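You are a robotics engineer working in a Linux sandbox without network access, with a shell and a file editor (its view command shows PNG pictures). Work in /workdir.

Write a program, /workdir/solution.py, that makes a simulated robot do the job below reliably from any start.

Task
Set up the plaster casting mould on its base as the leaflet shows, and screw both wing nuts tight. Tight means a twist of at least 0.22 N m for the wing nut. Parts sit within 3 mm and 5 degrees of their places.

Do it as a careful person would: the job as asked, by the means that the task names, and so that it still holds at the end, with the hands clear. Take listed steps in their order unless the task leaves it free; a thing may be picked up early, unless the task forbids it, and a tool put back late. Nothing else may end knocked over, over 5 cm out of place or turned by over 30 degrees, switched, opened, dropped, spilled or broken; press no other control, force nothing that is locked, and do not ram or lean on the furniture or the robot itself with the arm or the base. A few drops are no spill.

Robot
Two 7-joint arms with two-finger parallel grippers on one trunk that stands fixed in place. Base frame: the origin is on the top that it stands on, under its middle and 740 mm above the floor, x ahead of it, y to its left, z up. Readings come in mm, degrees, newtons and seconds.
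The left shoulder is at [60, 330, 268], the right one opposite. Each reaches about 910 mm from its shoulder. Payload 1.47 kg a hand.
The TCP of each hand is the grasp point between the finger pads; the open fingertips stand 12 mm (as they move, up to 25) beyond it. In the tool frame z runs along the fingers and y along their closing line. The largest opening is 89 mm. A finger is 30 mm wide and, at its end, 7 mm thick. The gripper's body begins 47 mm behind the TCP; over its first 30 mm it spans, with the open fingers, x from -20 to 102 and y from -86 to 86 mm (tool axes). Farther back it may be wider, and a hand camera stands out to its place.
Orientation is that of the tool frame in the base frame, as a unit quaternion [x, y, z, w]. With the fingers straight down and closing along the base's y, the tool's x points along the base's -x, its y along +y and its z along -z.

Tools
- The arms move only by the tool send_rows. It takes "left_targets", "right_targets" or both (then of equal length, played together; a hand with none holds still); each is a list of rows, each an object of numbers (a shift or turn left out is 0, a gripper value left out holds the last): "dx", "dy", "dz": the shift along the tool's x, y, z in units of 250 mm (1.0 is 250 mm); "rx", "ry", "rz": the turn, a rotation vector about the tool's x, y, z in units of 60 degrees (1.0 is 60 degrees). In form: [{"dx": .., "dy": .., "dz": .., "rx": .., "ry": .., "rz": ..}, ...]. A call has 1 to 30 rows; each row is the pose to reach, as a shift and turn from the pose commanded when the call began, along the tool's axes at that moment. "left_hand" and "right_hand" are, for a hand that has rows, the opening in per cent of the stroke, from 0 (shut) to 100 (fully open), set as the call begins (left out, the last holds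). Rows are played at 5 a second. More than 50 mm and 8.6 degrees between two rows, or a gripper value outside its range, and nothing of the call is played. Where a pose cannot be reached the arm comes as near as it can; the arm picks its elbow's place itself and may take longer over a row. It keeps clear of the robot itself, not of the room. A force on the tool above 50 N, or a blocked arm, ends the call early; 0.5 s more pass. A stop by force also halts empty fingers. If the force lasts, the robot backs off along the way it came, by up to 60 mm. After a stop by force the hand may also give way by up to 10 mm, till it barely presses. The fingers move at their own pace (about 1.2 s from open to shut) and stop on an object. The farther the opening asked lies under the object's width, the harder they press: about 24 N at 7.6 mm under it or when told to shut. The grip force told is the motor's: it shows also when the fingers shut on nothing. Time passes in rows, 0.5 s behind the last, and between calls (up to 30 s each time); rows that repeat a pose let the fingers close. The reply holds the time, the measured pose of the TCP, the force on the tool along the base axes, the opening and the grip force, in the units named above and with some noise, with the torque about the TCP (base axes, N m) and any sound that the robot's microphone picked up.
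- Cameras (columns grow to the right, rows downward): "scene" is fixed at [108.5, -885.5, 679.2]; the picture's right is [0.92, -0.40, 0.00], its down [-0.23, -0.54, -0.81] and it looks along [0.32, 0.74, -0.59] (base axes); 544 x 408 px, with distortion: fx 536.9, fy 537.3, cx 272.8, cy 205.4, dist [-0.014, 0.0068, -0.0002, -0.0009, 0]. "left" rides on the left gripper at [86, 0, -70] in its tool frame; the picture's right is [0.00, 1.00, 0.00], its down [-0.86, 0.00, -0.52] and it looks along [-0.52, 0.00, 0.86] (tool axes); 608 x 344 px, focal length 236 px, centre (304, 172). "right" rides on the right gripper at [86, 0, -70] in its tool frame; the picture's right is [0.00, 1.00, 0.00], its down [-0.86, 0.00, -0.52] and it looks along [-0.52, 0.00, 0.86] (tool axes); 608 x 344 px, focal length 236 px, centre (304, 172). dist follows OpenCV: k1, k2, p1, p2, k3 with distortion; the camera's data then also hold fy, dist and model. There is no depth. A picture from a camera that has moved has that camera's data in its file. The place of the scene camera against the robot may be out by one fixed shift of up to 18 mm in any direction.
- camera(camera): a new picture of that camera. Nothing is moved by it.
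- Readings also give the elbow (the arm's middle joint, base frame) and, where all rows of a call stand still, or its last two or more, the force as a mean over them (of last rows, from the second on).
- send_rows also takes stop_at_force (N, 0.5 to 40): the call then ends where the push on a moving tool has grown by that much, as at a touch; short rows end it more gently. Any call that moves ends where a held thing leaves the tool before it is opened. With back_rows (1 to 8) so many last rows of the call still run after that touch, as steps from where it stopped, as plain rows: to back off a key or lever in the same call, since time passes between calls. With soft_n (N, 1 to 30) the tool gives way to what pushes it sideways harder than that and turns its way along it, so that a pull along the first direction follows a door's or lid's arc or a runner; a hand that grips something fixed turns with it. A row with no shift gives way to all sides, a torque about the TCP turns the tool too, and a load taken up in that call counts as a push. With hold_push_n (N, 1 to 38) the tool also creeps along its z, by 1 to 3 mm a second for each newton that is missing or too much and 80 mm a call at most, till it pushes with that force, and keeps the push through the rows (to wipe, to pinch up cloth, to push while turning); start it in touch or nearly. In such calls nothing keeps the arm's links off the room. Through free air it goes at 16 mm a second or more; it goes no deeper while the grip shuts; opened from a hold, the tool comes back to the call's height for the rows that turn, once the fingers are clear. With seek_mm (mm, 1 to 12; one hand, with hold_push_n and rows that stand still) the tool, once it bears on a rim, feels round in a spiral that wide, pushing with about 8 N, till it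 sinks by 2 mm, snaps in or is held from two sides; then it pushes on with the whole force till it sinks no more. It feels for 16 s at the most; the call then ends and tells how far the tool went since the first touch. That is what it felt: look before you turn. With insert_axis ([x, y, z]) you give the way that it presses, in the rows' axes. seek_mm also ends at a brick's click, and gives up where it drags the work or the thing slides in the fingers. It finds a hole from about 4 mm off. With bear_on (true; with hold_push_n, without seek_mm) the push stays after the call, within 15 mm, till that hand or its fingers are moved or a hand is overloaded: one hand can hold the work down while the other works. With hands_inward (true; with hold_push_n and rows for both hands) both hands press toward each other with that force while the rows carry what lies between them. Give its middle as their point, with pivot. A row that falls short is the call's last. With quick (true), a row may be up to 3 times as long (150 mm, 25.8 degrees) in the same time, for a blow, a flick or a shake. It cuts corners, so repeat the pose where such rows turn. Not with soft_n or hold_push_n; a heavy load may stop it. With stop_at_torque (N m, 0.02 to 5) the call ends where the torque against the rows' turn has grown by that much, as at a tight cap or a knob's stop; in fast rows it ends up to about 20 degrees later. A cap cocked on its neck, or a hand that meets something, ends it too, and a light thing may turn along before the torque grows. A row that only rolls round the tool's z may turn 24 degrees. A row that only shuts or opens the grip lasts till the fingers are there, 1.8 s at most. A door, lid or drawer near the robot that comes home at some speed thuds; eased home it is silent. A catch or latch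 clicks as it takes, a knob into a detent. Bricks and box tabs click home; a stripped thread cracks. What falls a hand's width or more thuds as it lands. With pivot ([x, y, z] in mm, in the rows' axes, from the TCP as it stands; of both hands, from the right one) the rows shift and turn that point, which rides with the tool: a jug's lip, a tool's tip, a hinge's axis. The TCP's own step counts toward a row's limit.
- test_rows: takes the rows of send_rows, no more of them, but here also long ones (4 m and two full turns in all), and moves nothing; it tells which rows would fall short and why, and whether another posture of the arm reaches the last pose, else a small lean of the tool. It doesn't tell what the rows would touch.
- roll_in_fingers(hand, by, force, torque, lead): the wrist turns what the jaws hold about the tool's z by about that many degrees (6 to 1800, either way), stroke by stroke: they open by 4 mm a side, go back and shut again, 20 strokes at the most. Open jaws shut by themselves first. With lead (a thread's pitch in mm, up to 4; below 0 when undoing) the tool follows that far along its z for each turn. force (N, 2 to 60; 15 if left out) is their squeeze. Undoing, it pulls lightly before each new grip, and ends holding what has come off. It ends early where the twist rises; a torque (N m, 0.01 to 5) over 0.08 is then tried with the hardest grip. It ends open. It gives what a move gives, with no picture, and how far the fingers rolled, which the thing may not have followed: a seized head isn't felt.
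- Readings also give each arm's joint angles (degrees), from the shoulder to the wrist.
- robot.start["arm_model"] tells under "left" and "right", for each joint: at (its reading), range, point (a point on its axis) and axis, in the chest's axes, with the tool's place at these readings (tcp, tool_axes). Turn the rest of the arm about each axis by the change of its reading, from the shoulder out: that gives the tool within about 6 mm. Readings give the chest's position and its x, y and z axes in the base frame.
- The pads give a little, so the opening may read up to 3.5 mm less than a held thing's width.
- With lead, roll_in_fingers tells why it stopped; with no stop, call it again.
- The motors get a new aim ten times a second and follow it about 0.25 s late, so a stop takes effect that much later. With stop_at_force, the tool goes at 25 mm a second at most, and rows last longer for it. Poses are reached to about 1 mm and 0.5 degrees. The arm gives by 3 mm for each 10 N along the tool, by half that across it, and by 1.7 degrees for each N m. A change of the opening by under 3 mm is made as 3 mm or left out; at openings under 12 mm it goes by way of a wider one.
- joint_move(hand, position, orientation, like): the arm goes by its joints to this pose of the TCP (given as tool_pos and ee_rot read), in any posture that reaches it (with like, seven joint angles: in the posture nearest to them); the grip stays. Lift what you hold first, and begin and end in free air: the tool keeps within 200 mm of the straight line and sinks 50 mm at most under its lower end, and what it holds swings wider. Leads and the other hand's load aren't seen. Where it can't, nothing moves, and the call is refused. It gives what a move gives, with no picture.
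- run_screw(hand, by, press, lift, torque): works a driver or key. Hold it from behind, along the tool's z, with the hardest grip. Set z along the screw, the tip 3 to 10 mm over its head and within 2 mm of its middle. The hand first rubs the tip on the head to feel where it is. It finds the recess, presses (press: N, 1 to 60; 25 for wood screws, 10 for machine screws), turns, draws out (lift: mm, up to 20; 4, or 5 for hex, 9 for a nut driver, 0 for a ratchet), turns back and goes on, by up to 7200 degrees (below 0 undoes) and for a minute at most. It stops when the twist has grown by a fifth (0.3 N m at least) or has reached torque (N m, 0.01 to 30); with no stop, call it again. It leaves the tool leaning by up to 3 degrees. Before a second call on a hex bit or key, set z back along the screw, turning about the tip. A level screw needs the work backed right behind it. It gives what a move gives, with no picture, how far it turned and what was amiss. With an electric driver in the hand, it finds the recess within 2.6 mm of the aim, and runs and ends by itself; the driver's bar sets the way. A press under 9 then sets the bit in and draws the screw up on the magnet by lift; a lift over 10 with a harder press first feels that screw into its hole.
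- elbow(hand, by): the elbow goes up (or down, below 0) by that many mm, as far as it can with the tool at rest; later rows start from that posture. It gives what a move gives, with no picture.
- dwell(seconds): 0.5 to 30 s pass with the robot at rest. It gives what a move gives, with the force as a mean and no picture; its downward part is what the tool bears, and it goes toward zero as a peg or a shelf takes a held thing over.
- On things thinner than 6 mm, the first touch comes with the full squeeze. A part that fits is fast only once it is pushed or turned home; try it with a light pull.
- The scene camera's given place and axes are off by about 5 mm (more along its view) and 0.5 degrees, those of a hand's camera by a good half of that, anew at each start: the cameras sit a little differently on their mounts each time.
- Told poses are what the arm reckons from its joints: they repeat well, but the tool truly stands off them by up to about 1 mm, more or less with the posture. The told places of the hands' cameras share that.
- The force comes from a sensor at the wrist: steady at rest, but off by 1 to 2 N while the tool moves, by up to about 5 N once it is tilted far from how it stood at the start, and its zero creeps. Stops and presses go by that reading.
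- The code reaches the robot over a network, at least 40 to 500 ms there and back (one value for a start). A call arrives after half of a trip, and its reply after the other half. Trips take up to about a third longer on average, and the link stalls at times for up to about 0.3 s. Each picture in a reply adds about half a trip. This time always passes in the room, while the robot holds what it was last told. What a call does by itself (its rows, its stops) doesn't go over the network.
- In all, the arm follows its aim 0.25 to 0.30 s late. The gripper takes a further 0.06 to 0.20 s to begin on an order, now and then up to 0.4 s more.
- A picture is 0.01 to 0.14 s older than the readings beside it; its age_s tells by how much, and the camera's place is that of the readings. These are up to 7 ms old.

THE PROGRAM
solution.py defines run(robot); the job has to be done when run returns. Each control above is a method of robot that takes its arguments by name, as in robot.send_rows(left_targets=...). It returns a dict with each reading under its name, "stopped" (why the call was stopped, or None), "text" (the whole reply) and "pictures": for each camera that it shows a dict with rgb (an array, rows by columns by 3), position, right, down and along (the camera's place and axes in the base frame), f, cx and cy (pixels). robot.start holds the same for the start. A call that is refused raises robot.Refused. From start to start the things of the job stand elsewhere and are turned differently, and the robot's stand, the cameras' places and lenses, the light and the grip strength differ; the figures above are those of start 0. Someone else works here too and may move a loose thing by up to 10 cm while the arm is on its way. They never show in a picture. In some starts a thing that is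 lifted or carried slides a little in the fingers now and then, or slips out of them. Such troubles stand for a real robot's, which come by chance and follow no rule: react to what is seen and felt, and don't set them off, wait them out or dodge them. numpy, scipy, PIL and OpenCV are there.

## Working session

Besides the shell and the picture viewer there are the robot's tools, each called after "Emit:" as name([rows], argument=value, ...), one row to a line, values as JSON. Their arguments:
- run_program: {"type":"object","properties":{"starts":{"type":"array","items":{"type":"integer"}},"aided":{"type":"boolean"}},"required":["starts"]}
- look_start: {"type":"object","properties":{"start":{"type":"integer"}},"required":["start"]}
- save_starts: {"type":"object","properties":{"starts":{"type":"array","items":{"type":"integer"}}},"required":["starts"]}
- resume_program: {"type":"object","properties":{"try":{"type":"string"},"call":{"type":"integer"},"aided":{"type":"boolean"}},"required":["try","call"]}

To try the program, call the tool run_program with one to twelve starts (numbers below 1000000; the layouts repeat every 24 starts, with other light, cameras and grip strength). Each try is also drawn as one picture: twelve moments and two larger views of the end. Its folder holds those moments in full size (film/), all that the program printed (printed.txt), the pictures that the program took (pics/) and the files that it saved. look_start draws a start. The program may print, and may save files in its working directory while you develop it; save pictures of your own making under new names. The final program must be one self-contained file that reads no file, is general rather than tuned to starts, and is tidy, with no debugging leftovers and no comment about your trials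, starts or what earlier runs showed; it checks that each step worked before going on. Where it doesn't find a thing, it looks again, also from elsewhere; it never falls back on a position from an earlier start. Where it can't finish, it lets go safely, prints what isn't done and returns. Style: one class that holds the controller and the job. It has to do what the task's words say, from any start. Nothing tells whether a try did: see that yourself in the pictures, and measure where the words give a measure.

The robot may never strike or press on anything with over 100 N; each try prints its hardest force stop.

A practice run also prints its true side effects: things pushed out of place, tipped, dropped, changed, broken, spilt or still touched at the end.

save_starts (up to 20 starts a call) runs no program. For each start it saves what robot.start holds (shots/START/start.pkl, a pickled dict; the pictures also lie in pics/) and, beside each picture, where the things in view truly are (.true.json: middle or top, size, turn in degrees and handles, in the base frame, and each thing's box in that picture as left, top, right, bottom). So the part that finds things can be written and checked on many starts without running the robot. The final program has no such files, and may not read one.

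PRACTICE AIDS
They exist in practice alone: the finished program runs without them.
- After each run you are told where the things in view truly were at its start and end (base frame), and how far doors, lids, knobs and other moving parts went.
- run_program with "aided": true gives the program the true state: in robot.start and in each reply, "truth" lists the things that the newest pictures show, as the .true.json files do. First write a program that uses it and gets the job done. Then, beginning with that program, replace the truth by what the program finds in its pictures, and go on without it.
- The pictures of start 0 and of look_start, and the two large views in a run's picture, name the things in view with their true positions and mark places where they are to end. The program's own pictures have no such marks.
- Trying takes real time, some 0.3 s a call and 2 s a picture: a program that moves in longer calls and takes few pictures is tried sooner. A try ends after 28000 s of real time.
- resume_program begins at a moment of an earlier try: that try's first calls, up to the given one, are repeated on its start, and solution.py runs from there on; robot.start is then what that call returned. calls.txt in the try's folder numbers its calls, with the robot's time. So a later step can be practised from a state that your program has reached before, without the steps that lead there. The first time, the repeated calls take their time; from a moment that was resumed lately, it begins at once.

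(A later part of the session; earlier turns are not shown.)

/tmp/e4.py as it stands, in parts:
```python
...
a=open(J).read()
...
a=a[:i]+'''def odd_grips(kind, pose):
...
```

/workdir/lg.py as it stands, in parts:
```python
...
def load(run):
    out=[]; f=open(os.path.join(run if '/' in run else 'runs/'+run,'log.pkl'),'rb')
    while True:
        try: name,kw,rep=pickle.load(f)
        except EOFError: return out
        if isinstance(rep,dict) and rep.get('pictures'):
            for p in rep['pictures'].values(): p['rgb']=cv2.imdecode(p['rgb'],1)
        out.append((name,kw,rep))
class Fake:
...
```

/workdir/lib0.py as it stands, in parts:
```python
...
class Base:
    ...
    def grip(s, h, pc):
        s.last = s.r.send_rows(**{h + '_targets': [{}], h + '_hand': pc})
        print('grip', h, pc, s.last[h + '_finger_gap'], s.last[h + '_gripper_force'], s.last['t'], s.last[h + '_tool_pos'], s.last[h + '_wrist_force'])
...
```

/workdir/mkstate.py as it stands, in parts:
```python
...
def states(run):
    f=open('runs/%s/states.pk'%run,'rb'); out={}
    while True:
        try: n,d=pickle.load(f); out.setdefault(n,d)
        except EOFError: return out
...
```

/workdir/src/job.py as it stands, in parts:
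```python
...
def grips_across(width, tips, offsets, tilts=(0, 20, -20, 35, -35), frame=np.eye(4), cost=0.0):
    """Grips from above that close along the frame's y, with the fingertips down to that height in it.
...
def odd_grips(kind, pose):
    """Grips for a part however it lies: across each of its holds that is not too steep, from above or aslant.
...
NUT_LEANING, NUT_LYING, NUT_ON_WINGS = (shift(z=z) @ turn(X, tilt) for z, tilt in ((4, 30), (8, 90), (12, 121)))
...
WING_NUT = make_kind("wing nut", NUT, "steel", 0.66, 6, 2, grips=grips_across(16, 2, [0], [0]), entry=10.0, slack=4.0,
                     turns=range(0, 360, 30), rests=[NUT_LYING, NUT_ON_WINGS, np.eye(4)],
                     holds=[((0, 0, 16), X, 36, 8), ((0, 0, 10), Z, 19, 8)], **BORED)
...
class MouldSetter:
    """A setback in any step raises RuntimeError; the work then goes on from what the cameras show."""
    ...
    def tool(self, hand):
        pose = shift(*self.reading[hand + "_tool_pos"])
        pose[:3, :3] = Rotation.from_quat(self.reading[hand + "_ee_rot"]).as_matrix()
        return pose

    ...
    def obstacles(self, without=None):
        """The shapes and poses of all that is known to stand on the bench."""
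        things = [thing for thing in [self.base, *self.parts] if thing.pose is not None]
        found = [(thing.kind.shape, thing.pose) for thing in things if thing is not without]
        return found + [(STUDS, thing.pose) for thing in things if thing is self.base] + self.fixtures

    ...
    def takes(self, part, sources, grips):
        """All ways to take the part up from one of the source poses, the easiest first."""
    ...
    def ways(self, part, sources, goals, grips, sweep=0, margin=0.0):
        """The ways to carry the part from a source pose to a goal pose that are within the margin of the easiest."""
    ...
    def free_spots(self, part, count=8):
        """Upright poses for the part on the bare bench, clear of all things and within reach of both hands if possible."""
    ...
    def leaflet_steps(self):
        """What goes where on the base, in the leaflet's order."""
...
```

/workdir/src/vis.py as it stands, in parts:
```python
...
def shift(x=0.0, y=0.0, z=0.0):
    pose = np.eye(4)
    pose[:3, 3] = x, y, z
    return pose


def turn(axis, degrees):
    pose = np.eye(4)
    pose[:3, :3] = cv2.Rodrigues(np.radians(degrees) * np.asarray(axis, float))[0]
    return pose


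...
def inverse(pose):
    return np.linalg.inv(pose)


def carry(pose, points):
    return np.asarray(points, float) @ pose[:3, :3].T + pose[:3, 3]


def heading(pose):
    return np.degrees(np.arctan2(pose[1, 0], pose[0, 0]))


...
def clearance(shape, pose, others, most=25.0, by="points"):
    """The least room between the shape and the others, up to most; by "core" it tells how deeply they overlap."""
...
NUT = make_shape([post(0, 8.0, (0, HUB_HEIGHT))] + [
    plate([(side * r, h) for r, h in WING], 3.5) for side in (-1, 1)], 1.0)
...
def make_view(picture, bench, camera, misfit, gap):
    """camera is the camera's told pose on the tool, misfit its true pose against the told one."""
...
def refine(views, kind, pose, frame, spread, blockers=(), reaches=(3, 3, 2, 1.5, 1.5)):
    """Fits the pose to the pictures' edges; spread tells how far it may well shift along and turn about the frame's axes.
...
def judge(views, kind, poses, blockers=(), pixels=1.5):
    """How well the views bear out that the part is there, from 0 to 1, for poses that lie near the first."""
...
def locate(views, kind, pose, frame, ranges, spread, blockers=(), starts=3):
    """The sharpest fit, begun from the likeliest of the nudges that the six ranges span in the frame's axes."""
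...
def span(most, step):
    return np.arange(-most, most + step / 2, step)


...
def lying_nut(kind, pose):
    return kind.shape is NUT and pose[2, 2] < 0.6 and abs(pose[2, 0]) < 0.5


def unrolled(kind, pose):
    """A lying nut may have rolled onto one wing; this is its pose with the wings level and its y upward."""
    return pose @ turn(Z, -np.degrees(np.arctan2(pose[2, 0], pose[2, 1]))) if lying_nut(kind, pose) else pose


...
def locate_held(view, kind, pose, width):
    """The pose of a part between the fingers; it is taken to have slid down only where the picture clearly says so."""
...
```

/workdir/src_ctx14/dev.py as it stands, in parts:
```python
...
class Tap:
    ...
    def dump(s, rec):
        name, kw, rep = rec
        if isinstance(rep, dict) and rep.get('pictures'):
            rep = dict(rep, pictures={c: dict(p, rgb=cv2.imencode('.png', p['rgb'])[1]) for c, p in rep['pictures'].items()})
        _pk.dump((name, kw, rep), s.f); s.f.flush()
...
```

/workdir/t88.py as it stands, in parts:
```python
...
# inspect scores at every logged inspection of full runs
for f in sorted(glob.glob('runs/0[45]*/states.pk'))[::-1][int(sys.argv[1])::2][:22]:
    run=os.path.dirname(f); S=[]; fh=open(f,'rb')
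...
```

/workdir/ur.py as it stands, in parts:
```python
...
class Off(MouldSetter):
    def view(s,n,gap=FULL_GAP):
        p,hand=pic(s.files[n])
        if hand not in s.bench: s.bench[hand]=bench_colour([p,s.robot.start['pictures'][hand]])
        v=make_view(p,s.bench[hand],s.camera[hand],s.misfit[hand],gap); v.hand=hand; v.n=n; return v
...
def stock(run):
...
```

View /workdir/runs/069_start547/film.png

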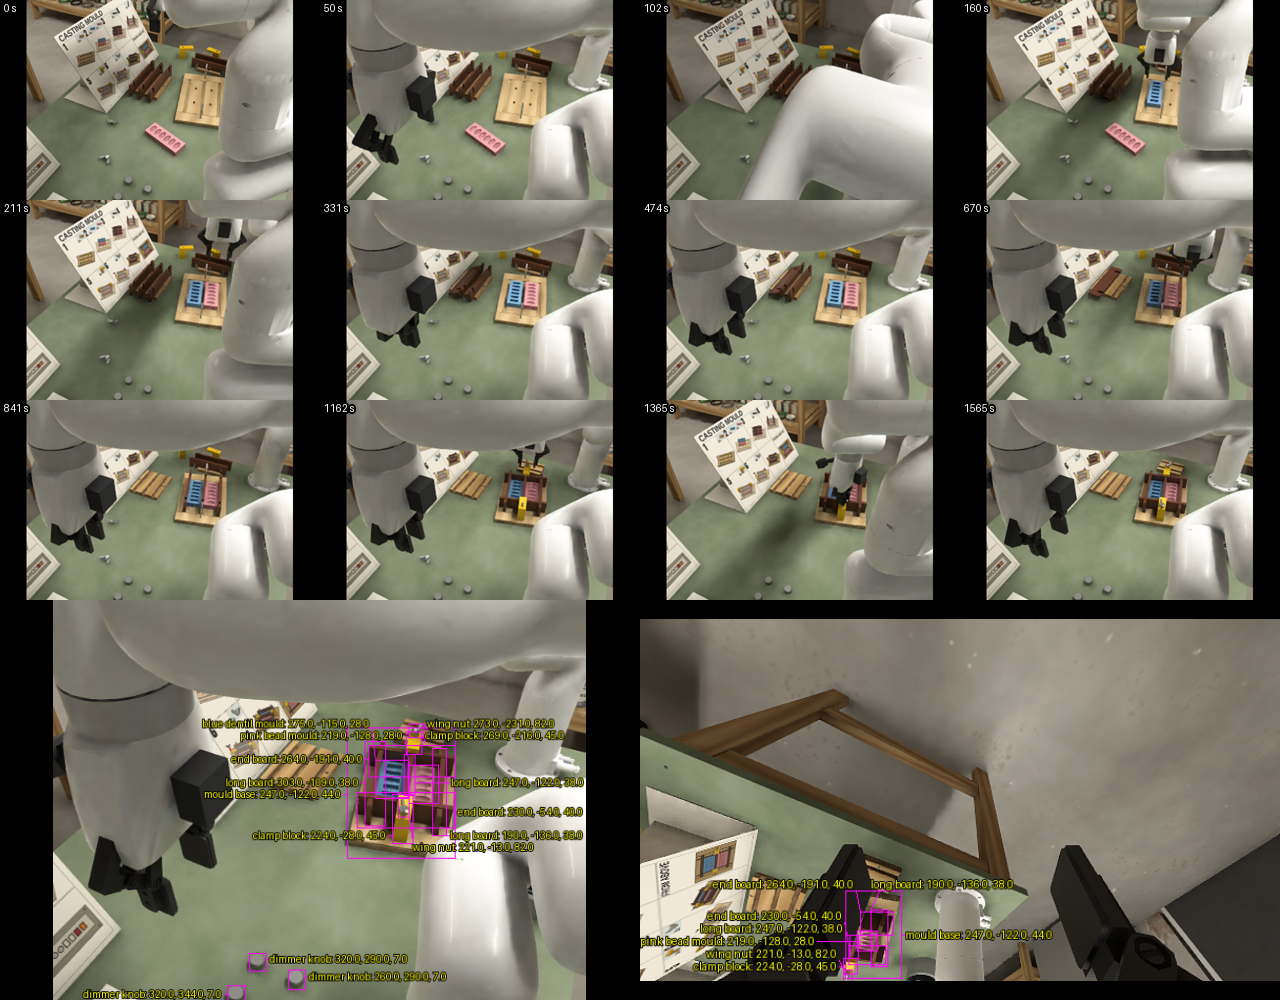

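```bash
cd /workdir; nproc; cat > u21.py <<'E'
exec(open('ur.py').read())
import time
from multiprocessing import Pool
job=stock('069_start553')
nuts=[p for p in job.parts if p.kind is WING_NUT]
def setup(base):
    job.base.pose=base; job.steps=job.leaflet_steps()
    for p in job.parts: p.seat=None
    for act,kind,seat in job.steps:
        if kind is WING_NUT: continue
        p=[p for p in job.parts if p.kind is kind and p.seat is None][0]
        p.seat=seat; p.pose=job.base.pose@seat
    nuts[0].pose=None
def case(k):
    r=np.random.default_rng(k)
    setup(shift(r.uniform(205,260),r.uniform(-150,-100))@turn(Z,r.choice([0,90,180,270])+r.uniform(-15,15)))
    n=nuts[1]; zone=('end','cavity','beside')[k%3]
    while True:
        rest=[NUT_LYING,NUT_ON_WINGS,np.eye(4)][r.choice(3,p=[.5,.3,.2])]
        rest=shift(*-carry(rest,NUT.middle)[:2])@rest
        if zone=='end': p=(r.choice([-1,1])*r.uniform(80,130),r.uniform(-80,80),18.3)
        elif zone=='cavity': p=(r.uniform(-60,60),r.uniform(-50,50),37.3)
        else:
            p=(r.uniform(-165,165),r.uniform(-115,115),0)
            if abs(p[0])<135 and abs(p[1])<85: continue
        pose=job.base.pose@shift(*p)@turn(Z,r.uniform(0,360))@rest
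        if clearance(NUT,pose,[o for o in job.obstacles(n)]+job.body['left'][:1])>-0.05: break
    n.pose=pose
    return n,zone,p
def usual(n):
    kind,source,spots=n.kind,unrolled(n.kind,n.pose),job.free_spots(n)
    grips=odd_grips(kind,source)+(kind.grips if source[2,2]>0.7 else [])
    rests=(NUT_LEANING,NUT_LYING) if lying_nut(kind,source) else (np.eye(4),)
    return any(job.ways(n,[source],[s@rest for s in spots],grips) for rest in rests)
def one(k):
    n,zone,p=case(k)
    return k,zone,np.round(p),usual(n)
if __name__=='__main__':
    with Pool(4) as P: res=P.map(one,range(90))
    for z in ('end','cavity','beside'):
        print(z,sum(r[3] for r in res if r[1]==z),'of',sum(r[1]==z for r in res))
    pickle.dump(res,open('/tmp/u21.pk','wb'))
E
export OMP_NUM_THREADS=1 OPENBLAS_NUM_THREADS=1; time python u21.py
```

```text
2
end 7 of 30
cavity 1 of 30
beside 14 of 30
real	0m33.452s
user	1m3.298s
sys	0m0.432s
```

```bash
cd /workdir; cat > u22.py <<'E'
exec(open('u21.py').read().split("if __name__")[0])
def pinches(pose,yaw0,offs=(0,8,-8,15,-15),tilts=(0,20,-20,40,-40),tips=(1.5,)):
    grips=[]
    for yaw in range(0,180,15):
        frame=turn(Z,yaw0+yaw)
        corners=carry(inverse(frame)@pose,NUT.corners); low,high=corners.min(0),corners.max(0)
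        frame=frame@shift(*(low+high)[:2]/2,low[2])
        for t in tips: grips+=grips_across(high[1]-low[1],t,offs,tilts,inverse(unrolled(WING_NUT,pose))@frame)
    return grips
def one(k):
    n,zone,p=case(k); t=time.time()
    source=unrolled(n.kind,n.pose)
    w=job.takes(n,[source],pinches(n.pose,heading(job.base.pose)))
    return k,zone,np.round(p),len(w),(w[0].grip.name[3:],round(w[0].cost,1)) if w else None,round(time.time()-t,1)
if __name__=='__main__':
    with Pool(2) as P: res=P.map(one,range(60))
    for z in ('end','cavity','beside'):
        print(z,sum(r[3]>0 for r in res if r[1]==z),'of',sum(r[1]==z for r in res))
        for r in res:
            if r[1]==z: print('  ',r[0],r[2],r[3],r[4] and np.round(r[4][0]),r[4] and r[4][1],r[5])
E
export OMP_NUM_THREADS=1 OPENBLAS_NUM_THREADS=1; time python u22.py
```

```text
end 14 of 20
   0 [121. -80.  18.] 413 [ 32.   0.   0. 180.] 4.3 7.0
   3 [-117.   73.   18.] 20 [29.  0.  0.  0.] 6.4 6.8
   6 [-121.   46.   18.] 96 [34. 15.  0.  0.] 6.3 6.8
   9 [126.  58.  18.] 188 [36.  8.  0.  0.] 5.0 7.5
   12 [-124.  -70.   18.] 84 [ 17.  -8. -20.   0.] 9.8 6.2
   15 [-119.   55.   18.] 28 [ 31.   8.   0. 180.] 9.8 6.9
   18 [-108.   23.   18.] 0 None None 5.9
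   21 [123.  32.  18.] 92 [ 24.   0.   0. 180.] 6.9 7.5
   24 [108.  60.  18.] 56 [25. 15.  0.  0.] 6.6 6.1
   27 [-119.  -78.   18.] 300 [ 32.   0.   0. 180.] 4.4 7.3
   30 [-123.  -28.   18.] 50 [ 23.   0. -20.   0.] 9.2 5.9
   33 [98. 41. 18.] 3 [28. 15. 40.  0.] 16.2 4.8
   36 [-91. -35.  18.] 0 None None 4.5
   39 [-120.  -56.   18.] 87 [ 33. -15.   0. 180.] 6.1 7.2
   42 [129.  42.  18.] 84 [36. 15.  0.  0.] 5.9 7.3
   45 [119.  47.  18.] 2 [ 31. -15. -40. 180.] 20.1 5.6
   48 [-89. -24.  18.] 0 None None 4.4
   51 [-125.   47.   18.] 0 None None 4.9
   54 [104.  34.  18.] 0 None None 4.5
   57 [-107.   23.   18.] 0 None None 5.9
cavity 17 of 20
   1 [-9. 33. 37.] 21 [33. -8.  0.  0.] 5.2 5.3
   4 [-15.  30.  37.] 26 [28.  0.  0.  0.] 4.5 5.2
   7 [ 29. -41.  37.] 30 [36.  8.  0.  0.] 8.8 5.7
   10 [30. 33. 37.] 18 [36.  0.  0.  0.] 7.9 5.2
   13 [-7. 32. 37.] 20 [ 33.   0.   0. 180.] 4.5 5.4
   16 [ 36. -32.  37.] 20 [26.  0.  0.  0.] 10.2 5.2
   19 [26. 28. 37.] 24 [ 36.   0.   0. 180.] 6.0 5.2
   22 [-20. -28.  37.] 26 [26.  0.  0.  0.] 4.7 5.1
   25 [-33.  27.  37.] 0 None None 4.7
   28 [-20.  38.  37.] 28 [36. -8.  0.  0.] 7.0 5.5
   31 [-16. -25.  37.] 22 [31. -8.  0.  0.] 5.3 5.2
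   34 [35. 38. 37.] 21 [ 32.   0.   0. 180.] 8.9 5.4
   37 [-11.  26.  37.] 24 [ 16.   0.   0. 180.] 5.6 5.2
   40 [33. 30. 37.] 20 [ 28.   0.   0. 180.] 11.1 5.1
   43 [-33.  25.  37.] 17 [ 23.   0.   0. 180.] 8.4 5.2
   46 [30. 38. 37.] 25 [ 36.   0.   0. 180.] 9.9 5.2
   49 [-43.  29.  37.] 0 None None 4.9
   52 [-11.  27.  37.] 20 [ 35.   0.   0. 180.] 4.1 5.0
   55 [30. 20. 37.] 32 [ 36.   8.   0. 180.] 8.8 5.3
   58 [-43. -19.  37.] 0 None None 5.0
beside 19 of 20
   2 [156.  21.   0.] 74 [ 36.  15.   0. 180.] 6.6 4.0
   5 [-149.  115.    0.] 15 [24.  8. 40.  0.] 15.2 4.6
   8 [-159.  -73.    0.] 25 [27.  8. 40.  0.] 12.0 3.6
   11 [141. -99.   0.] 13 [ 25. -15. -20. 180.] 14.5 4.5
   14 [-155.  -80.    0.] 2 [22. 15. 40.  0.] 17.4 3.7
   17 [  78. -111.    0.] 48 [23.  0.  0.  0.] 2.6 4.7
   20 [-65. -98.   0.] 0 None None 3.8
   23 [ -50. -100.    0.] 59 [ 36.  -8.   0. 180.] 4.3 3.5
   26 [-52. 106.   0.] 16 [33.  8. 40.  0.] 12.7 3.5
   29 [-158.  -24.    0.] 67 [ 33. -15.   0.   0.] 9.0 4.2
   32 [156. 107.   0.] 101 [ 37. -15.   0.   0.] 6.6 5.4
   35 [-165.  -11.    0.] 150 [ 29.  -8.   0. 180.] 5.4 4.9
   38 [-72. -99.   0.] 60 [ 37.  -8.   0. 180.] 4.3 3.7
   41 [ 31. 109.   0.] 109 [ 35.   0.   0. 180.] 4.1 4.0
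   44 [-29. 101.   0.] 53 [ 34.   8.   0. 180.] 3.9 3.6
   47 [150. 102.   0.] 239 [29.  0.  0.  0.] 2.2 4.6
   50 [  48. -100.    0.] 5 [ 31. -15. -40. 180.] 15.4 3.3
   53 [164.  62.   0.] 16 [ 34.   0.   0. 180.] 4.6 4.6
   56 [112. 100.   0.] 74 [ 32.   8.   0. 180.] 3.7 3.6
   59 [-112. -114.    0.] 312 [36.  0.  0.  0.] 2.7 5.3
real	2m43.022s
user	5m6.535s
sys	0m0.515s
```

```bash
cd /workdir; cat src/dev.py; echo ------; cat src/main.py; echo ------; cat src/cfg.py; echo -----; cat mkstate.py; echo -----; cat src/x_nut.py | head -40; grep -n "note(" src/job.py
```

```text
# ================= development hooks
import pickle as _pk, time as _time, sys as _sys
np.set_printoptions(precision=2, suppress=True, linewidth=200)
class Tap:
    """records every call and reply"""
    def __init__(s, robot):
        s.r = robot; s.start = robot.start; s.Refused = robot.Refused; s.f = open('log.pkl', 'wb'); s.n = 0; s.truth = robot.start.get('truth')
        s.dump(('start', {}, robot.start))
    def dump(s, rec):
        name, kw, rep = rec
        if isinstance(rep, dict) and rep.get('pictures'):
            rep = dict(rep, pictures={c: dict(p, rgb=cv2.imencode('.png', p['rgb'])[1]) for c, p in rep['pictures'].items()})
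        _pk.dump((name, kw, rep), s.f); s.f.flush()
    def __getattr__(s, name):
        def call(**kw):
            try: rep = getattr(s.r, name)(**kw)
            except s.Refused as e:
                print('   REFUSED', name, e); s.dump((name, kw, str(e))); raise
            s.n += 1
            s.dump((name, kw, rep))
            if name == 'camera': s.truth = rep.get('truth')
            odd = [l for l in rep['text'].split('\n') if not l.startswith(('left_', 'right_', 'chest', 't:', 'left joints', 'right joints'))
                   and 'stops so far' not in l and 'changed by as much' not in l and 'grew by the amount' not in l] if name not in ('camera','test_rows') else []
            if odd: print('   #%d t=%s' % (s.n, rep.get('t')), name, [o[:230] for o in odd])
            return rep
        return call
------
def _ps(T): return np.r_[T[:3,3],heading(T)].round(1)
def _tilt(T): return np.degrees(np.arccos(np.clip(T[2,2],-1,1)))
class Dev(MouldSetter):
    drops=0; fuse=None; faults=()
    def note(s, what, *a):
        n='#%d'%s.robot.n
        if what=='find':
            part,poses,scores=a
            o=np.argsort(scores)[::-1][:3]
            s.lastfind='%s %s'%(part.kind.name,np.array(scores)[o])
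            who=_sys._getframe(2).f_code.co_name
            if who!='follow' or not len(o) or max(scores)<part.kind.sure:
                print(n,'find' if who=='spot' else 'FIND',part.kind.name,'; '.join('%s tilt%.0f %.2f'%(_ps(poses[i]),_tilt(poses[i]),scores[i]) for i in o[:1]),np.array(scores)[o[1:]])
        elif what=='held':
            load,view=a
            print(n,'held',step_of(inverse(view.tool)@load.part.pose@inverse(load.held)).round(1))
        elif what=='follow': print(n,'   follow',_ps(a[0].pose),'%.2f'%a[1],s.lastfind)
        elif what in('peck','firm','wiggle','seek'): print(n,what,'short %.1f'%a[1],s.reading[a[0].hand+'_wrist_force'])
        elif what=='confirm': print(n,'CONFIRM',a[0].kind.name,step_of(a[1]).round(1),'q%.2f'%a[2],'t',s.reading['t'])
        elif what=='twist': print(n,'twist',a[1])
        elif what=='inspect': print(n,'INSPECT',np.array(a[1]))
        else: print(n,what,_ps(s.tool(a[0])),s.reading[a[0]+'_wrist_force'],s.reading[a[0]+'_wrist_torque'],s.gap(a[0]))
    def take(s,way):
        print('TAKE',way.part.kind.name,way.hand,'grip',step_of(way.grip.pose@DOWN).round(),'gap',way.gap,'cost %.1f'%way.cost,'#%d'%s.robot.n)
        s.fuse=None
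        got=MouldSetter.take(s,way)
        if got and s.drops<DROPS and s.rng.random()<DROP_P: s.fuse=s.rng.integers(0,5)
        return got
    def check_load(s):
        if s.load and s.fuse is not None:
            s.fuse-=1
            if s.fuse<0:
                s.fuse=None; s.drops+=1; h=s.load.hand
                print('#%d'%s.robot.n,'INJECTED DROP',s.load.part.kind.name,_ps(s.tool(h)))
                for gap in (s.load.grip.width+6,0): s.reading=s.robot.send_rows(**{h+'_targets':[dict(dx=0)],h+'_hand':float(100*gap/FULL_GAP)})
        MouldSetter.check_load(s)
    def save(s):
        names={id(v):k for k,v in globals().items() if k.isupper() and isinstance(v,Record)}
        L=s.load and {**vars(s.load),'part':[i for i,p in enumerate(s.parts) if p is s.load.part][0]}
        _pk.dump((s.robot.n,dict(parts=[(p.pose,p.seat,p.lost) for p in [s.base,*s.parts]],misfit=s.misfit,bench=s.bench,camera=s.camera,aim=s.aim,
            parked=s.parked,load=L,fixtures=[(names[id(a)],b) for a,b in s.fixtures])),open('states.pk','ab'))
    def tidy_up(s):
        s.save(); MouldSetter.tidy_up(s)
    def fetch(s,*a):
        s.save(); MouldSetter.fetch(s,*a)
    def inspect(s,v):
        s.save(); return MouldSetter.inspect(s,v)
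    def fault(s,name,p):
        hit=name not in s.faults and s.rng.random()<p*FAULT_P
        if hit: s.faults+=(name,); print('#%d'%s.robot.n,'INJECTED',name)
        return hit
    def roll_back(s,hand,goal):
        MouldSetter.roll_back(s,hand,goal)
        if s.fault('loose',0.08): s.lose([p for p in s.parts if p.kind is WING_NUT and p.seat is None and p.pose is not None and p.pose[2,3]>60][0]); raise RuntimeError('injected loose')
    def press_home(s,*a):
        if s.fault('insert',0.15): raise RuntimeError('injected insert')
        return MouldSetter.press_home(s,*a)
    def confirm(s,hand,part,seat):
        if s.fault('confirm',0.15): s.lose(part,s.base.pose@seat); raise RuntimeError('injected confirm')
        return MouldSetter.confirm(s,hand,part,seat)
    def leaflet_steps(s): return MouldSetter.leaflet_steps(s)[:UPTO]
    def take_stock(s):
        MouldSetter.take_stock(s)
        if FLIP:
            s.steps=s.leaflet_steps(); real=as_it_faces; globals()['as_it_faces']=lambda v,k,p,b:p
            try:
                for part in s.parts[:2]:
                    print('INJECTED FLIP',part.kind.name); part.pose=part.pose@shift(z=19)@turn(X,180)
                    for _ in range(4):
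                        if part.pose[2,2]<0: s.relay(part)
            finally: globals()['as_it_faces']=real
    def lose(s,part,pose=None):
        MouldSetter.lose(s,part,pose); print('#%d'%s.robot.n,'LOSE',part.kind.name,None if part.lost is None else _ps(part.lost))
    def hand_over(s,m):
        print('#%d'%s.robot.n,'HANDOVER',len(m),'cost %.1f'%m[0].cost); return MouldSetter.hand_over(s,m)
def run(robot):
    t0=_time.time()
    if STATE:
        d=_pk.load(open('/workdir/data/state_%s.pk'%STATE,'rb'))
        robot.start={**d['start'],**robot.start,'pictures':d['start']['pictures']}
    job = Dev(Tap(robot)); job.rng=np.random.default_rng(int(robot.start['pictures']['scene']['rgb'].sum())%100000+SEED)
    if STATE:
        d=_pk.load(open('/workdir/data/state_%s.pk'%STATE,'rb'))
        for p,(p.pose,p.seat,p.lost) in zip([job.base,*job.parts],d['parts']): pass
        job.misfit,job.bench,job.camera,job.aim,job.parked=(d[k] for k in('misfit','bench','camera','aim','parked'))
        job.aim=job.aim or {h:job.tool(h) for h in HANDS}
        job.fixtures=[(globals()[a],b) for a,b in d['fixtures']]; job.overview=[Record(maps={},**v) for v in d['overview']]
        job.load=d['load'] and Record(**{**d['load'],'part':job.parts[d['load']['part']]}); job.steps=job.leaflet_steps()[:UPTO]
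    out=_sys.stdout; _sys.stdout=open('log.txt','w',buffering=1)
    try: job.do_job()
    except Exception:
        import traceback; traceback.print_exc(file=_sys.stdout); print('CRASH',file=out)
    _sys.stdout=out
    L=open('log.txt').read()
    print('END t',job.reading['t'],'real',round(_time.time()-t0),'cpu',round(_time.process_time()),'setbacks',L.count('Setback'),'drops',job.drops,L.strip().split('\n')[-1][:80])
------
DROPS, DROP_P, FAULT_P, SEED, STATE, UPTO, FLIP = 0, 0.0, 0.0, 0, None, 11, 0
-----
"""mkstate.py RUN N: state saved at call N of that run, for resume_program; no N lists them"""
from lg import *
def states(run):
    f=open('runs/%s/states.pk'%run,'rb'); out={}
    while True:
        try: n,d=pickle.load(f); out.setdefault(n,d)
        except EOFError: return out
def restore(run,N,log=None):
    d=states(run)[N]; job,V=views_of(log or load(run),d['misfit'])
    for p,(p.pose,p.seat,p.lost) in zip([job.base,*job.parts],d['parts']): pass
    job.misfit,job.bench,job.parked=d['misfit'],d['bench'],d['parked']; job.fixtures=[(globals()[a],b) for a,b in d['fixtures']]; job.overview=V[:6]
    job.steps=job.leaflet_steps() if job.base.pose is not None else []
    return job,V
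if __name__=='__main__':
    run=sys.argv[1]
    if len(sys.argv)<3: print(list(states(run))); sys.exit()
    from t48 import short
    N=int(sys.argv[2]); log=short('runs/'+run,60); job,V=restore(run,N,log)
    pickle.dump(dict(states(run)[N],start=log[0][2],overview=[{k:v for k,v in vars(v).items() if k!='maps'} for v in job.overview]),open('data/state_%s_%d.pk'%(run,N),'wb'))
-----
def run(robot):
    job=MouldSetter(robot)
    nuts={14:shift(90,-243)@turn(Z,97),16:shift(88,165)@turn(Z,120)}
    tr=[t for t in robot.start['truth'] if t['name']=='mould base'][0]
    nut=nuts[14 if tr['centre'][1]<-200 else 16]@shift(0,10,8)@turn(X,90)
    shown=set()
    for hand in HANDS:
        job.park(other_than(hand))
        mid=shift(330,0,260)@turn(Z,180)@DOWN
        job.swing(hand,mid,postures(job.arms[hand],mid[None])[0][0])
        for spot,axis,width,depth in WING_NUT.holds:
            closing,frame=nut[:3,:3]@axis,shift(*carry(nut,spot))
            frame[:3,:3]=np.c_[np.cross(closing,Z),closing,Z]
            for tilt in range(-60,61,15):
                for g in grips_across(width,-7.7,[-np.clip(tilt/2,-12,12)],[tilt],frame):
                    out=[]
                    for T in (raised(g.pose),g.pose):
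                        st=step_of(inverse(job.aim[hand])@T)/np.repeat([250,60],3)
                        rep=robot.test_rows(**{hand+'_targets':[dict(zip(("dx","dy","dz","rx","ry","rz"),st.tolist()))]})
                        out.append(rep['text'])
                    ang,cost=postures(job.arms[hand],g.pose[None],raised(g.pose)[None])
                    room=clearance(hand_shape(width+7),g.pose,job.body[hand])
                    print(hand,width,tilt,g.name[-1],'z',g.pose[:3,2].round(2),'model %.1f room %.0f'%(cost[0],room),ang[0].round(),'|',out[0].replace('\n',' '),'|',out[1].replace('\n',' '),file=open('out.txt','a'))
    print(list(rep))
345:        self.note("find", part, poses, scores)
374:        self.note("follow", part, better)
396:        self.note("inspect", seated, scores)
591:        self.note("held", load, view)
733:            self.note("firm", self.load, short())
739:        self.note("peck", self.load, short())
745:                    self.note("seek", self.load, short())
753:                self.note("wiggle", self.load, short())
812:        self.note("confirm", part, inverse(wanted) @ pose, sharp)
834:        self.note("twist", hand, np.array(readings))
878:            self.note("stroke", hand)
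1006:    def note(self, *what):
```

```bash
cd /workdir; P=runs/069_start553/pics; python - <<'E'
import cv2,numpy as np
P='runs/069_start553/pics/'
ims=[cv2.imread(P+f)[150:344,220:390] for f in ('335_right.png','338_right.png','888_right.png','902_right.png')]+[cv2.imread(P+'881_right.png')[90:284,220:390]]
ims=[cv2.resize((255*(i/255.)**0.6).astype(np.uint8),None,fx=2.2,fy=2.2,interpolation=cv2.INTER_CUBIC) for i in ims]
cv2.imwrite('/tmp/a.png',np.hstack(ims))
E
grep -h "^#.* stroke" runs/06*/log.txt | head -5; ls -d runs/*/log.pkl | tail -8
```

```text
runs/053_start175/log.pkl
runs/053_start178/log.pkl
runs/053_start181/log.pkl
runs/053_start184/log.pkl
runs/053_start187/log.pkl
runs/053_start190/log.pkl
runs/056_start509/log.pkl
runs/056_start511/log.pklgrep: runs/06*/log.txt: No such file or directory
```

View /tmp/a.png

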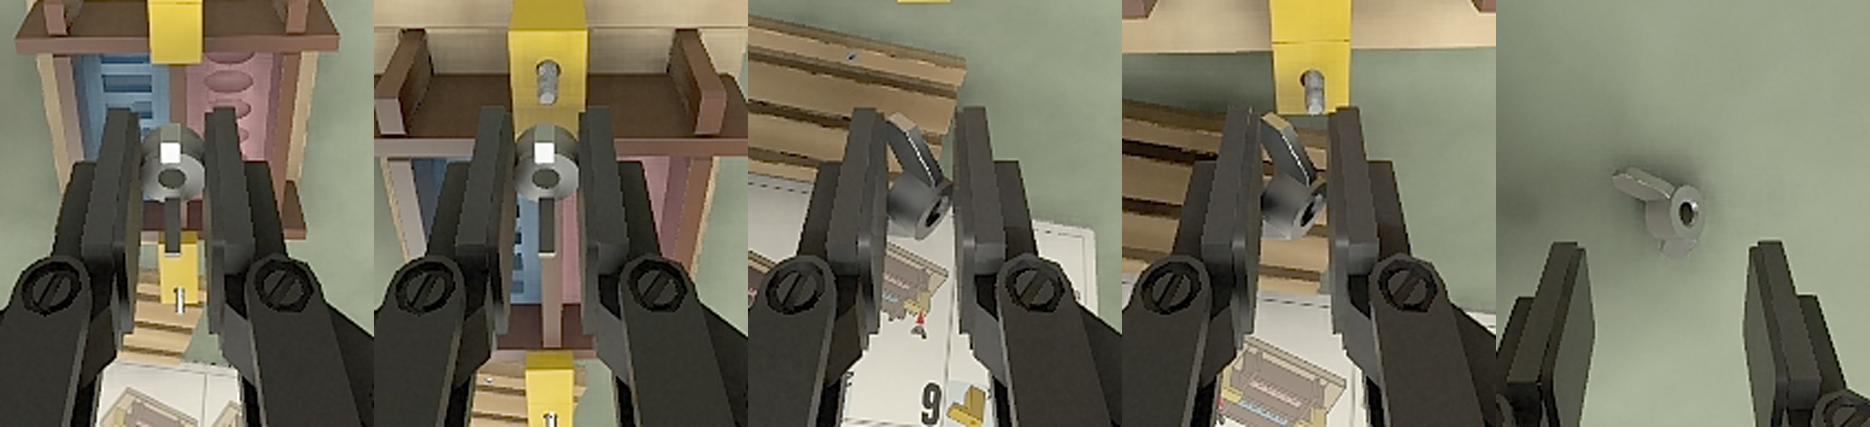

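```bash
cd /workdir; cat lg.py; cat t48.py | head -20; ls -d runs/*/log.pkl | wc -l; ls -d runs/*/states.pk | wc -l; ls runs/*/states.pk | cut -d/ -f2 | tr '\n' ' '
```

```text
import pickle,time,json,glob,sys,os
exec(open('src/vis.py').read()+open('src/arm.py').read()+open('src/job.py').read())
np.set_printoptions(precision=2,suppress=True,linewidth=200)
def load(run):
    out=[]; f=open(os.path.join(run if '/' in run else 'runs/'+run,'log.pkl'),'rb')
    while True:
        try: name,kw,rep=pickle.load(f)
        except EOFError: return out
        if isinstance(rep,dict) and rep.get('pictures'):
            for p in rep['pictures'].values(): p['rgb']=cv2.imdecode(p['rgb'],1)
        out.append((name,kw,rep))
class Fake:
    class Refused(Exception): pass
    def __init__(s,log): s.log=log; s.i=1; s.start=log[0][2]; s.n=0; s.truth=s.start.get('truth')
    def __getattr__(s,name):
        def call(**kw):
            n,k,rep=s.log[s.i]; s.i+=1; s.n+=1
            assert n==name,(n,name,s.i)
            if isinstance(rep,str): raise s.Refused(rep)
            if name=='camera': s.truth=rep.get('truth')
            return rep
        return call
def views_of(log,misfit=None):
    job=MouldSetter(Fake(log)); out=[]; last=log[0][2]
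    for i,(n,kw,rep) in enumerate(log):
        if n=='camera':
            h=kw['camera']
            if h not in job.bench: job.bench[h]=bench_colour([rep['pictures'][h],log[0][2]['pictures'][h]])
            v=make_view(rep['pictures'][h],job.bench[h],job.camera[h],(misfit or job.misfit)[h],last[h+'_finger_gap']); v.hand=h; v.truth=rep.get('truth'); v.i=i; v.n=sum(not isinstance(r[2],str) for r in log[1:i+1]); out.append(v)
        elif isinstance(rep,dict) and 'left_finger_gap' in rep: last=rep
    return job,out
def draw(view,items=(),scale=3,crop=True,pad=20,gamma=1.2,size=None,blockers=()):
    im=np.clip(255*(view.rgb[...,::-1]/255)**(1/gamma),0,255).astype(np.uint8)
    P=[]
    for shape,pose in items:
        p,a,o,*_=edges_in_view(view,shape,pose,blockers)
        P.append((project(view,carry(pose,p)),o))
    lo=np.array([0,0]);hi=np.array(im.shape[1::-1])
    if crop and P:
        allp=np.vstack([p for p,o in P])
        if len(allp): lo=np.maximum(allp.min(0)-pad,0).astype(int); hi=np.minimum(allp.max(0)+pad,hi).astype(int)
    if size: scale=min(size[0]/(hi-lo)[0],size[1]/(hi-lo)[1])
    im=cv2.resize(im[lo[1]:hi[1],lo[0]:hi[0]],None,fx=scale,fy=scale,interpolation=cv2.INTER_CUBIC)
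    for p,o in P:
        for q,k in zip(p,o):
            c=((q-lo+0.5)*scale-0.5); cv2.circle(im,(int(round(c[0])),int(round(c[1]))),1 if scale>2 else 0,(255,255,0) if k else (255,0,255),-1)
    if size:
        out=np.zeros((size[1],size[0],3),np.uint8); h,w=min(im.shape[0],size[1]),min(im.shape[1],size[0]); out[:h,:w]=im[:h,:w]; im=out
    return im
def tile(ims,cols,out='v/a.png',labels=None):
    ims=[i.copy() for i in ims]
    if labels:
        for i,l in zip(ims,labels): cv2.putText(i,str(l),(3,12),0,0.42,(0,255,255),1)
    while len(ims)%cols: ims.append(ims[0]*0)
    cv2.imwrite(out,np.vstack([np.hstack(ims[i:i+cols]) for i in range(0,len(ims),cols)]))
def ps(T): return np.r_[T[:3,3],heading(T)]

TNAME={'mould base':'base','pink bead mould':'pink','blue dentil mould':'blue','long board':'long','end board':'end','clamp block':'clamp','wing nut':'nut','mould leaflet':'leaflet'}
def true_pose(t):
    n=TNAME.get(t['name']); c=t['centre']; z=t['foot_top_z'][0]
    T=shift(c[0],c[1],z)@turn(Z,t['yaw'])
    if n=='clamp': T=T@shift(-16)
    if n=='nut' and t['tilt']>80: T=T@shift(0,10,8)@turn(X,90)
    return n,T
def all_truth(V):
    d={}
    for v in V:
        for t in v.truth or []: d[(t['name'],tuple(t['centre']))]=t
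    return [true_pose(t) for t in d.values() if t['name'] in TNAME]

def calib(job,V,verbose=False):
    for h in HANDS:
        W=[v for v in V[:6] if v.hand==h]; job.adjust(h,W,rough_misfit(W))
    if verbose: print(*[step_of(job.misfit[h]).round(1) for h in HANDS])
    for v in V: v.pose=v.told@job.misfit[v.hand]
    p=locate_resting(V[:6],FOOT,propose(V[:6],FOOT,np.eye(4),((0,-680),(620,400)),1)[0],())
    for h in HANDS:
        job.adjust(h,[v for v in V[:12] if v.hand==h],job.misfit[h],Record(kind=FOOT,pose=p))
    for v in V: v.pose=v.told@job.misfit[v.hand]
    return {h:p for h in HANDS}

def fat(d): return Record(**dict(d,maps={},backdrops=[],tones=[np.float32(t) for t in d['tones']],rgb=np.float32(d['rgb']),light=np.float32(d['rgb'])**GAMMA,clear=np.float32(d['clear'])))
KN={k.name:k for k in KINDS}
def dataset(which,pat='*'):
    for f in sorted(glob.glob('data/%s.pkl'%pat)):
        for row in pickle.load(open(f,'rb'))[which]:
            yield tuple(fat(x) if isinstance(x,dict) and 'rgb' in x else KN[x] if i==1 else x for i,x in enumerate(row))

def staged(run):
    """a job after take_stock, cached"""
    log=load(run); job,V=views_of(log); job.overview=V[:6]; f='data/stock_%s.pk'%os.path.basename(run)
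    if not os.path.exists(f):
        calib(job,V)
        job.fixtures=[(LEAFLET,p) for p in find_leaflets(V[:6])]
        job.spot(job.base)
        for part in job.parts: job.spot(part)
        pickle.dump((job.misfit,[p for s,p in job.fixtures],job.base.pose,[p.pose for p in job.parts]),open(f,'wb'))
    job.misfit,leaf,job.base.pose,P=pickle.load(open(f,'rb'))
    for v in V: v.pose=v.told@job.misfit[v.hand]
    for p,q in zip(job.parts,P): p.pose=q
    job.fixtures=[(LEAFLET,p) for p in leaf]+[(RACK, raised(p.pose, 0)) for p in job.parts if p.kind in (LONG, END) and p.pose is not None]
    return job,V
from lg import *
def short(run,n=45):
    out=[]; f=open(run+'/log.pkl','rb')
    for _ in range(n):
        try: name,kw,rep=pickle.load(f)
        except EOFError: break
        if isinstance(rep,dict) and rep.get('pictures'):
            for p in rep['pictures'].values(): p['rgb']=cv2.imdecode(p['rgb'],1)
        out.append((name,kw,rep))
    return out
if __name__=='__main__':
  for run in sys.argv[1:]:
    job,V=views_of(short(run)); V=V[:12]; calib(job,V)
    T=all_truth(V); K={'pink':PINK,'blue':BLUE,'base':FOOT,'clamp':BLOCK}
    T=[(K[n],p) for n,p in T if n in K]
    for h in HANDS:
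        W=[v for v in V if v.hand==h]
        fs=np.concatenate([finger_equations(v,1.5)[2] for v in W]).mean()
        likely=np.array([6,6,6,1,1,1]); total=step_of(job.misfit[h])/likely
        for reach in (7,4,3,2,1.5):
121
69
033_start110 033_start111 033_start112 033_start114 033_start115 033_start116 033_start126 033_start153 034_start110 034_start111 034_start112 034_start114 034_start116 034_start117 034_start119 034_start126 037_start110 039_start110 040_start110 040_start120 040_start121 040_start122 040_start123 040_start128 040_start129 040_start130 042_start125 042_start127 042_start131 042_start132 042_start133 042_start135 042_start136 042_start137 042_start139 042_start142 042_start150 042_start172 043_start160 043_start161 043_start162 043_start163 043_start164 043_start165 044_start174 044_start175 044_start176 044_start177 044_start178 044_start179 044_start180 044_start181 047_start247 047_start253 047_start258 050_start7301 051_start7301 052_start181 052_start184 052_start187 052_start190 053_start175 053_start178 053_start181 053_start184 053_start187 053_start190 056_start509 056_start511 
```

Emit:
save_starts(starts=[536,537,538,539,540,541,542,543,544,545,546,548,550,551,554,555,556,557,558,559])

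```text
shots/536: start.pkl, pics/000_scene.true.json, pics/000_right.true.json, pics/000_left.true.json
shots/537: start.pkl, pics/000_scene.true.json, pics/000_right.true.json, pics/000_left.true.json
shots/538: start.pkl, pics/000_scene.true.json, pics/000_right.true.json, pics/000_left.true.json
shots/539: start.pkl, pics/000_scene.true.json, pics/000_right.true.json, pics/000_left.true.json
shots/540: start.pkl, pics/000_scene.true.json, pics/000_right.true.json, pics/000_left.true.json
shots/541: start.pkl, pics/000_scene.true.json, pics/000_right.true.json, pics/000_left.true.json
shots/542: start.pkl, pics/000_scene.true.json, pics/000_right.true.json, pics/000_left.true.json
shots/543: start.pkl, pics/000_scene.true.json, pics/000_right.true.json, pics/000_left.true.json
shots/544: start.pkl, pics/000_scene.true.json, pics/000_right.true.json, pics/000_left.true.json
shots/545: start.pkl, pics/000_scene.true.json, pics/000_right.true.json, pics/000_left.true.json
shots/546: start.pkl, pics/000_scene.true.json, pics/000_right.true.json, pics/000_left.true.json
shots/548: start.pkl, pics/000_scene.true.json, pics/000_right.true.json, pics/000_left.true.json
shots/550: start.pkl, pics/000_scene.true.json, pics/000_right.true.json, pics/000_left.true.json
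shots/551: start.pkl, pics/000_scene.true.json, pics/000_right.true.json, pics/000_left.true.json
shots/554: start.pkl, pics/000_scene.true.json, pics/000_right.true.json, pics/000_left.true.json
shots/555: start.pkl, pics/000_scene.true.json, pics/000_right.true.json, pics/000_left.true.json
shots/556: start.pkl, pics/000_scene.true.json, pics/000_right.true.json, pics/000_left.true.json
shots/557: start.pkl, pics/000_scene.true.json, pics/000_right.true.json, pics/000_left.true.json
shots/558: start.pkl, pics/000_scene.true.json, pics/000_right.true.json, pics/000_left.true.json
shots/559: start.pkl, pics/000_scene.true.json, pics/000_right.true.json, pics/000_left.true.json
```

```bash
cd /workdir; cat > u23.py <<'E'
from lg import *
from mkstate import states
from multiprocessing import Pool
def measure(view):
    held=view.tool@inverse(WING_NUT.grips[0].pose)
    pose=locate_held(view,WING_NUT,held,16)
    up=judge([view],WING_NUT,[pose])[0]
    sharp=refine([view],WING_NUT,pose,pose,(.3,.3,.3,.1,.1,.1))[1]
    mid=shift(*NUT.middle)
    alts=[]
    for t in (90,-90,121,-121):
        p=held@mid@turn(X,t)@inverse(mid)
        q,s=locate([view],WING_NUT,p,held@mid,(span(6,1.5),span(1.5,1.5),span(3,1.5),span(10,10),[0],[0]),(3,1,2,8,3,3),starts=2)
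        alts.append((judge([view],WING_NUT,[q])[0],s))
    return up,sharp,*np.max(alts,0)
def one(run):
    out=[]
    try:
        log=load(run); S=states(run); d=S[max(S)]
    except Exception as e: return out
    job=MouldSetter(Fake(log)); job.bench=d['bench']; last=log[0][2]
    for i,(n,kw,rep) in enumerate(log):
        if n=='camera' and not isinstance(rep,str):
            h=kw['camera']; g=last[h+'_finger_gap']
            if 12<g<18:
                v=make_view(rep['pictures'][h],job.bench[h],job.camera[h],d['misfit'][h],g)
                if v.tool[2,2]<-0.999 and len(out)<6: out.append((run,i,g,v.tool[2,3],*measure(v)))
        elif isinstance(rep,dict) and 'left_finger_gap' in rep: last=rep
    return out
if __name__=='__main__':
    runs=[f.split('/')[1] for f in sorted(glob.glob('runs/0[45]*/states.pk'))]
    with Pool(2) as P: res=sum(P.map(one,runs),[])
    A=np.array([r[2:] for r in res]); print(len(A)); print(np.percentile(A,[0,2,10,50,90,100],axis=0))
    print('diff',np.percentile(A[:,2]-A[:,4],[0,2,10,50,90,100]),np.percentile(A[:,3]-A[:,5],[0,2,10,50,90,100]))
    for r in sorted(res,key=lambda r:r[4]-r[6])[:12]: print(r[:2],np.array(r[2:]))
    pickle.dump(res,open('/tmp/u23.pk','wb'))
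E
cat > u24.py <<'E'
exec(open('ur.py').read())
exec(open('u23.py').read().split('def one')[0].split('import Pool')[1])
job=stock('069_start553')
for n in (335,338,888,890,896,902): print(n,np.array(measure(job.view(n,15.5))))
E
export OMP_NUM_THREADS=1 OPENBLAS_NUM_THREADS=1; python u24.py; time python u23.py
```

```text
335 [0.78 0.48 0.66 0.18]
338 [0.79 0.5  0.45 0.18]
888 [0.46 0.21 0.65 0.27]
890 [0.4  0.17 0.64 0.28]
896 [0.41 0.22 0.66 0.31]
902 [0.39 0.21 0.63 0.25]
157
[[ 15.6  136.01   0.46   0.17   0.35   0.13]
 [ 15.6  136.23   0.54   0.23   0.36   0.15]
 [ 15.8  136.66   0.63   0.32   0.37   0.16]
 [ 16.   209.23   0.73   0.43   0.45   0.2 ]
 [ 16.04 210.24   0.81   0.52   0.53   0.25]
 [ 16.1  210.98   0.86   0.6    0.61   0.36]]
diff [0.05 0.07 0.15 0.28 0.35 0.41] [0.   0.03 0.13 0.23 0.31 0.38]
('056_start509', 544) [ 15.6  136.64   0.61   0.25   0.55   0.21]
('056_start509', 367) [ 15.6  209.49   0.53   0.19   0.48   0.16]
('056_start509', 369) [ 15.6  137.4    0.46   0.2    0.4    0.17]
('047_start253', 323) [ 15.6  137.46   0.52   0.27   0.45   0.23]
('040_start122', 272) [ 15.9  136.57   0.66   0.36   0.57   0.19]
('047_start253', 321) [ 15.6  209.67   0.56   0.31   0.48   0.24]
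('042_start125', 496) [ 16.   138.21   0.7    0.35   0.61   0.24]
('047_start258', 299) [ 16.   136.47   0.61   0.28   0.51   0.22]
('056_start509', 542) [ 15.6  210.15   0.59   0.24   0.48   0.22]
('040_start110', 441) [ 16.   209.48   0.64   0.33   0.54   0.18]
('042_start127', 275) [ 15.6  210.53   0.56   0.27   0.45   0.16]
('042_start135', 445) [ 15.7  137.59   0.57   0.17   0.45   0.16]
real	0m43.812s
user	1m20.547s
sys	0m4.173s
```

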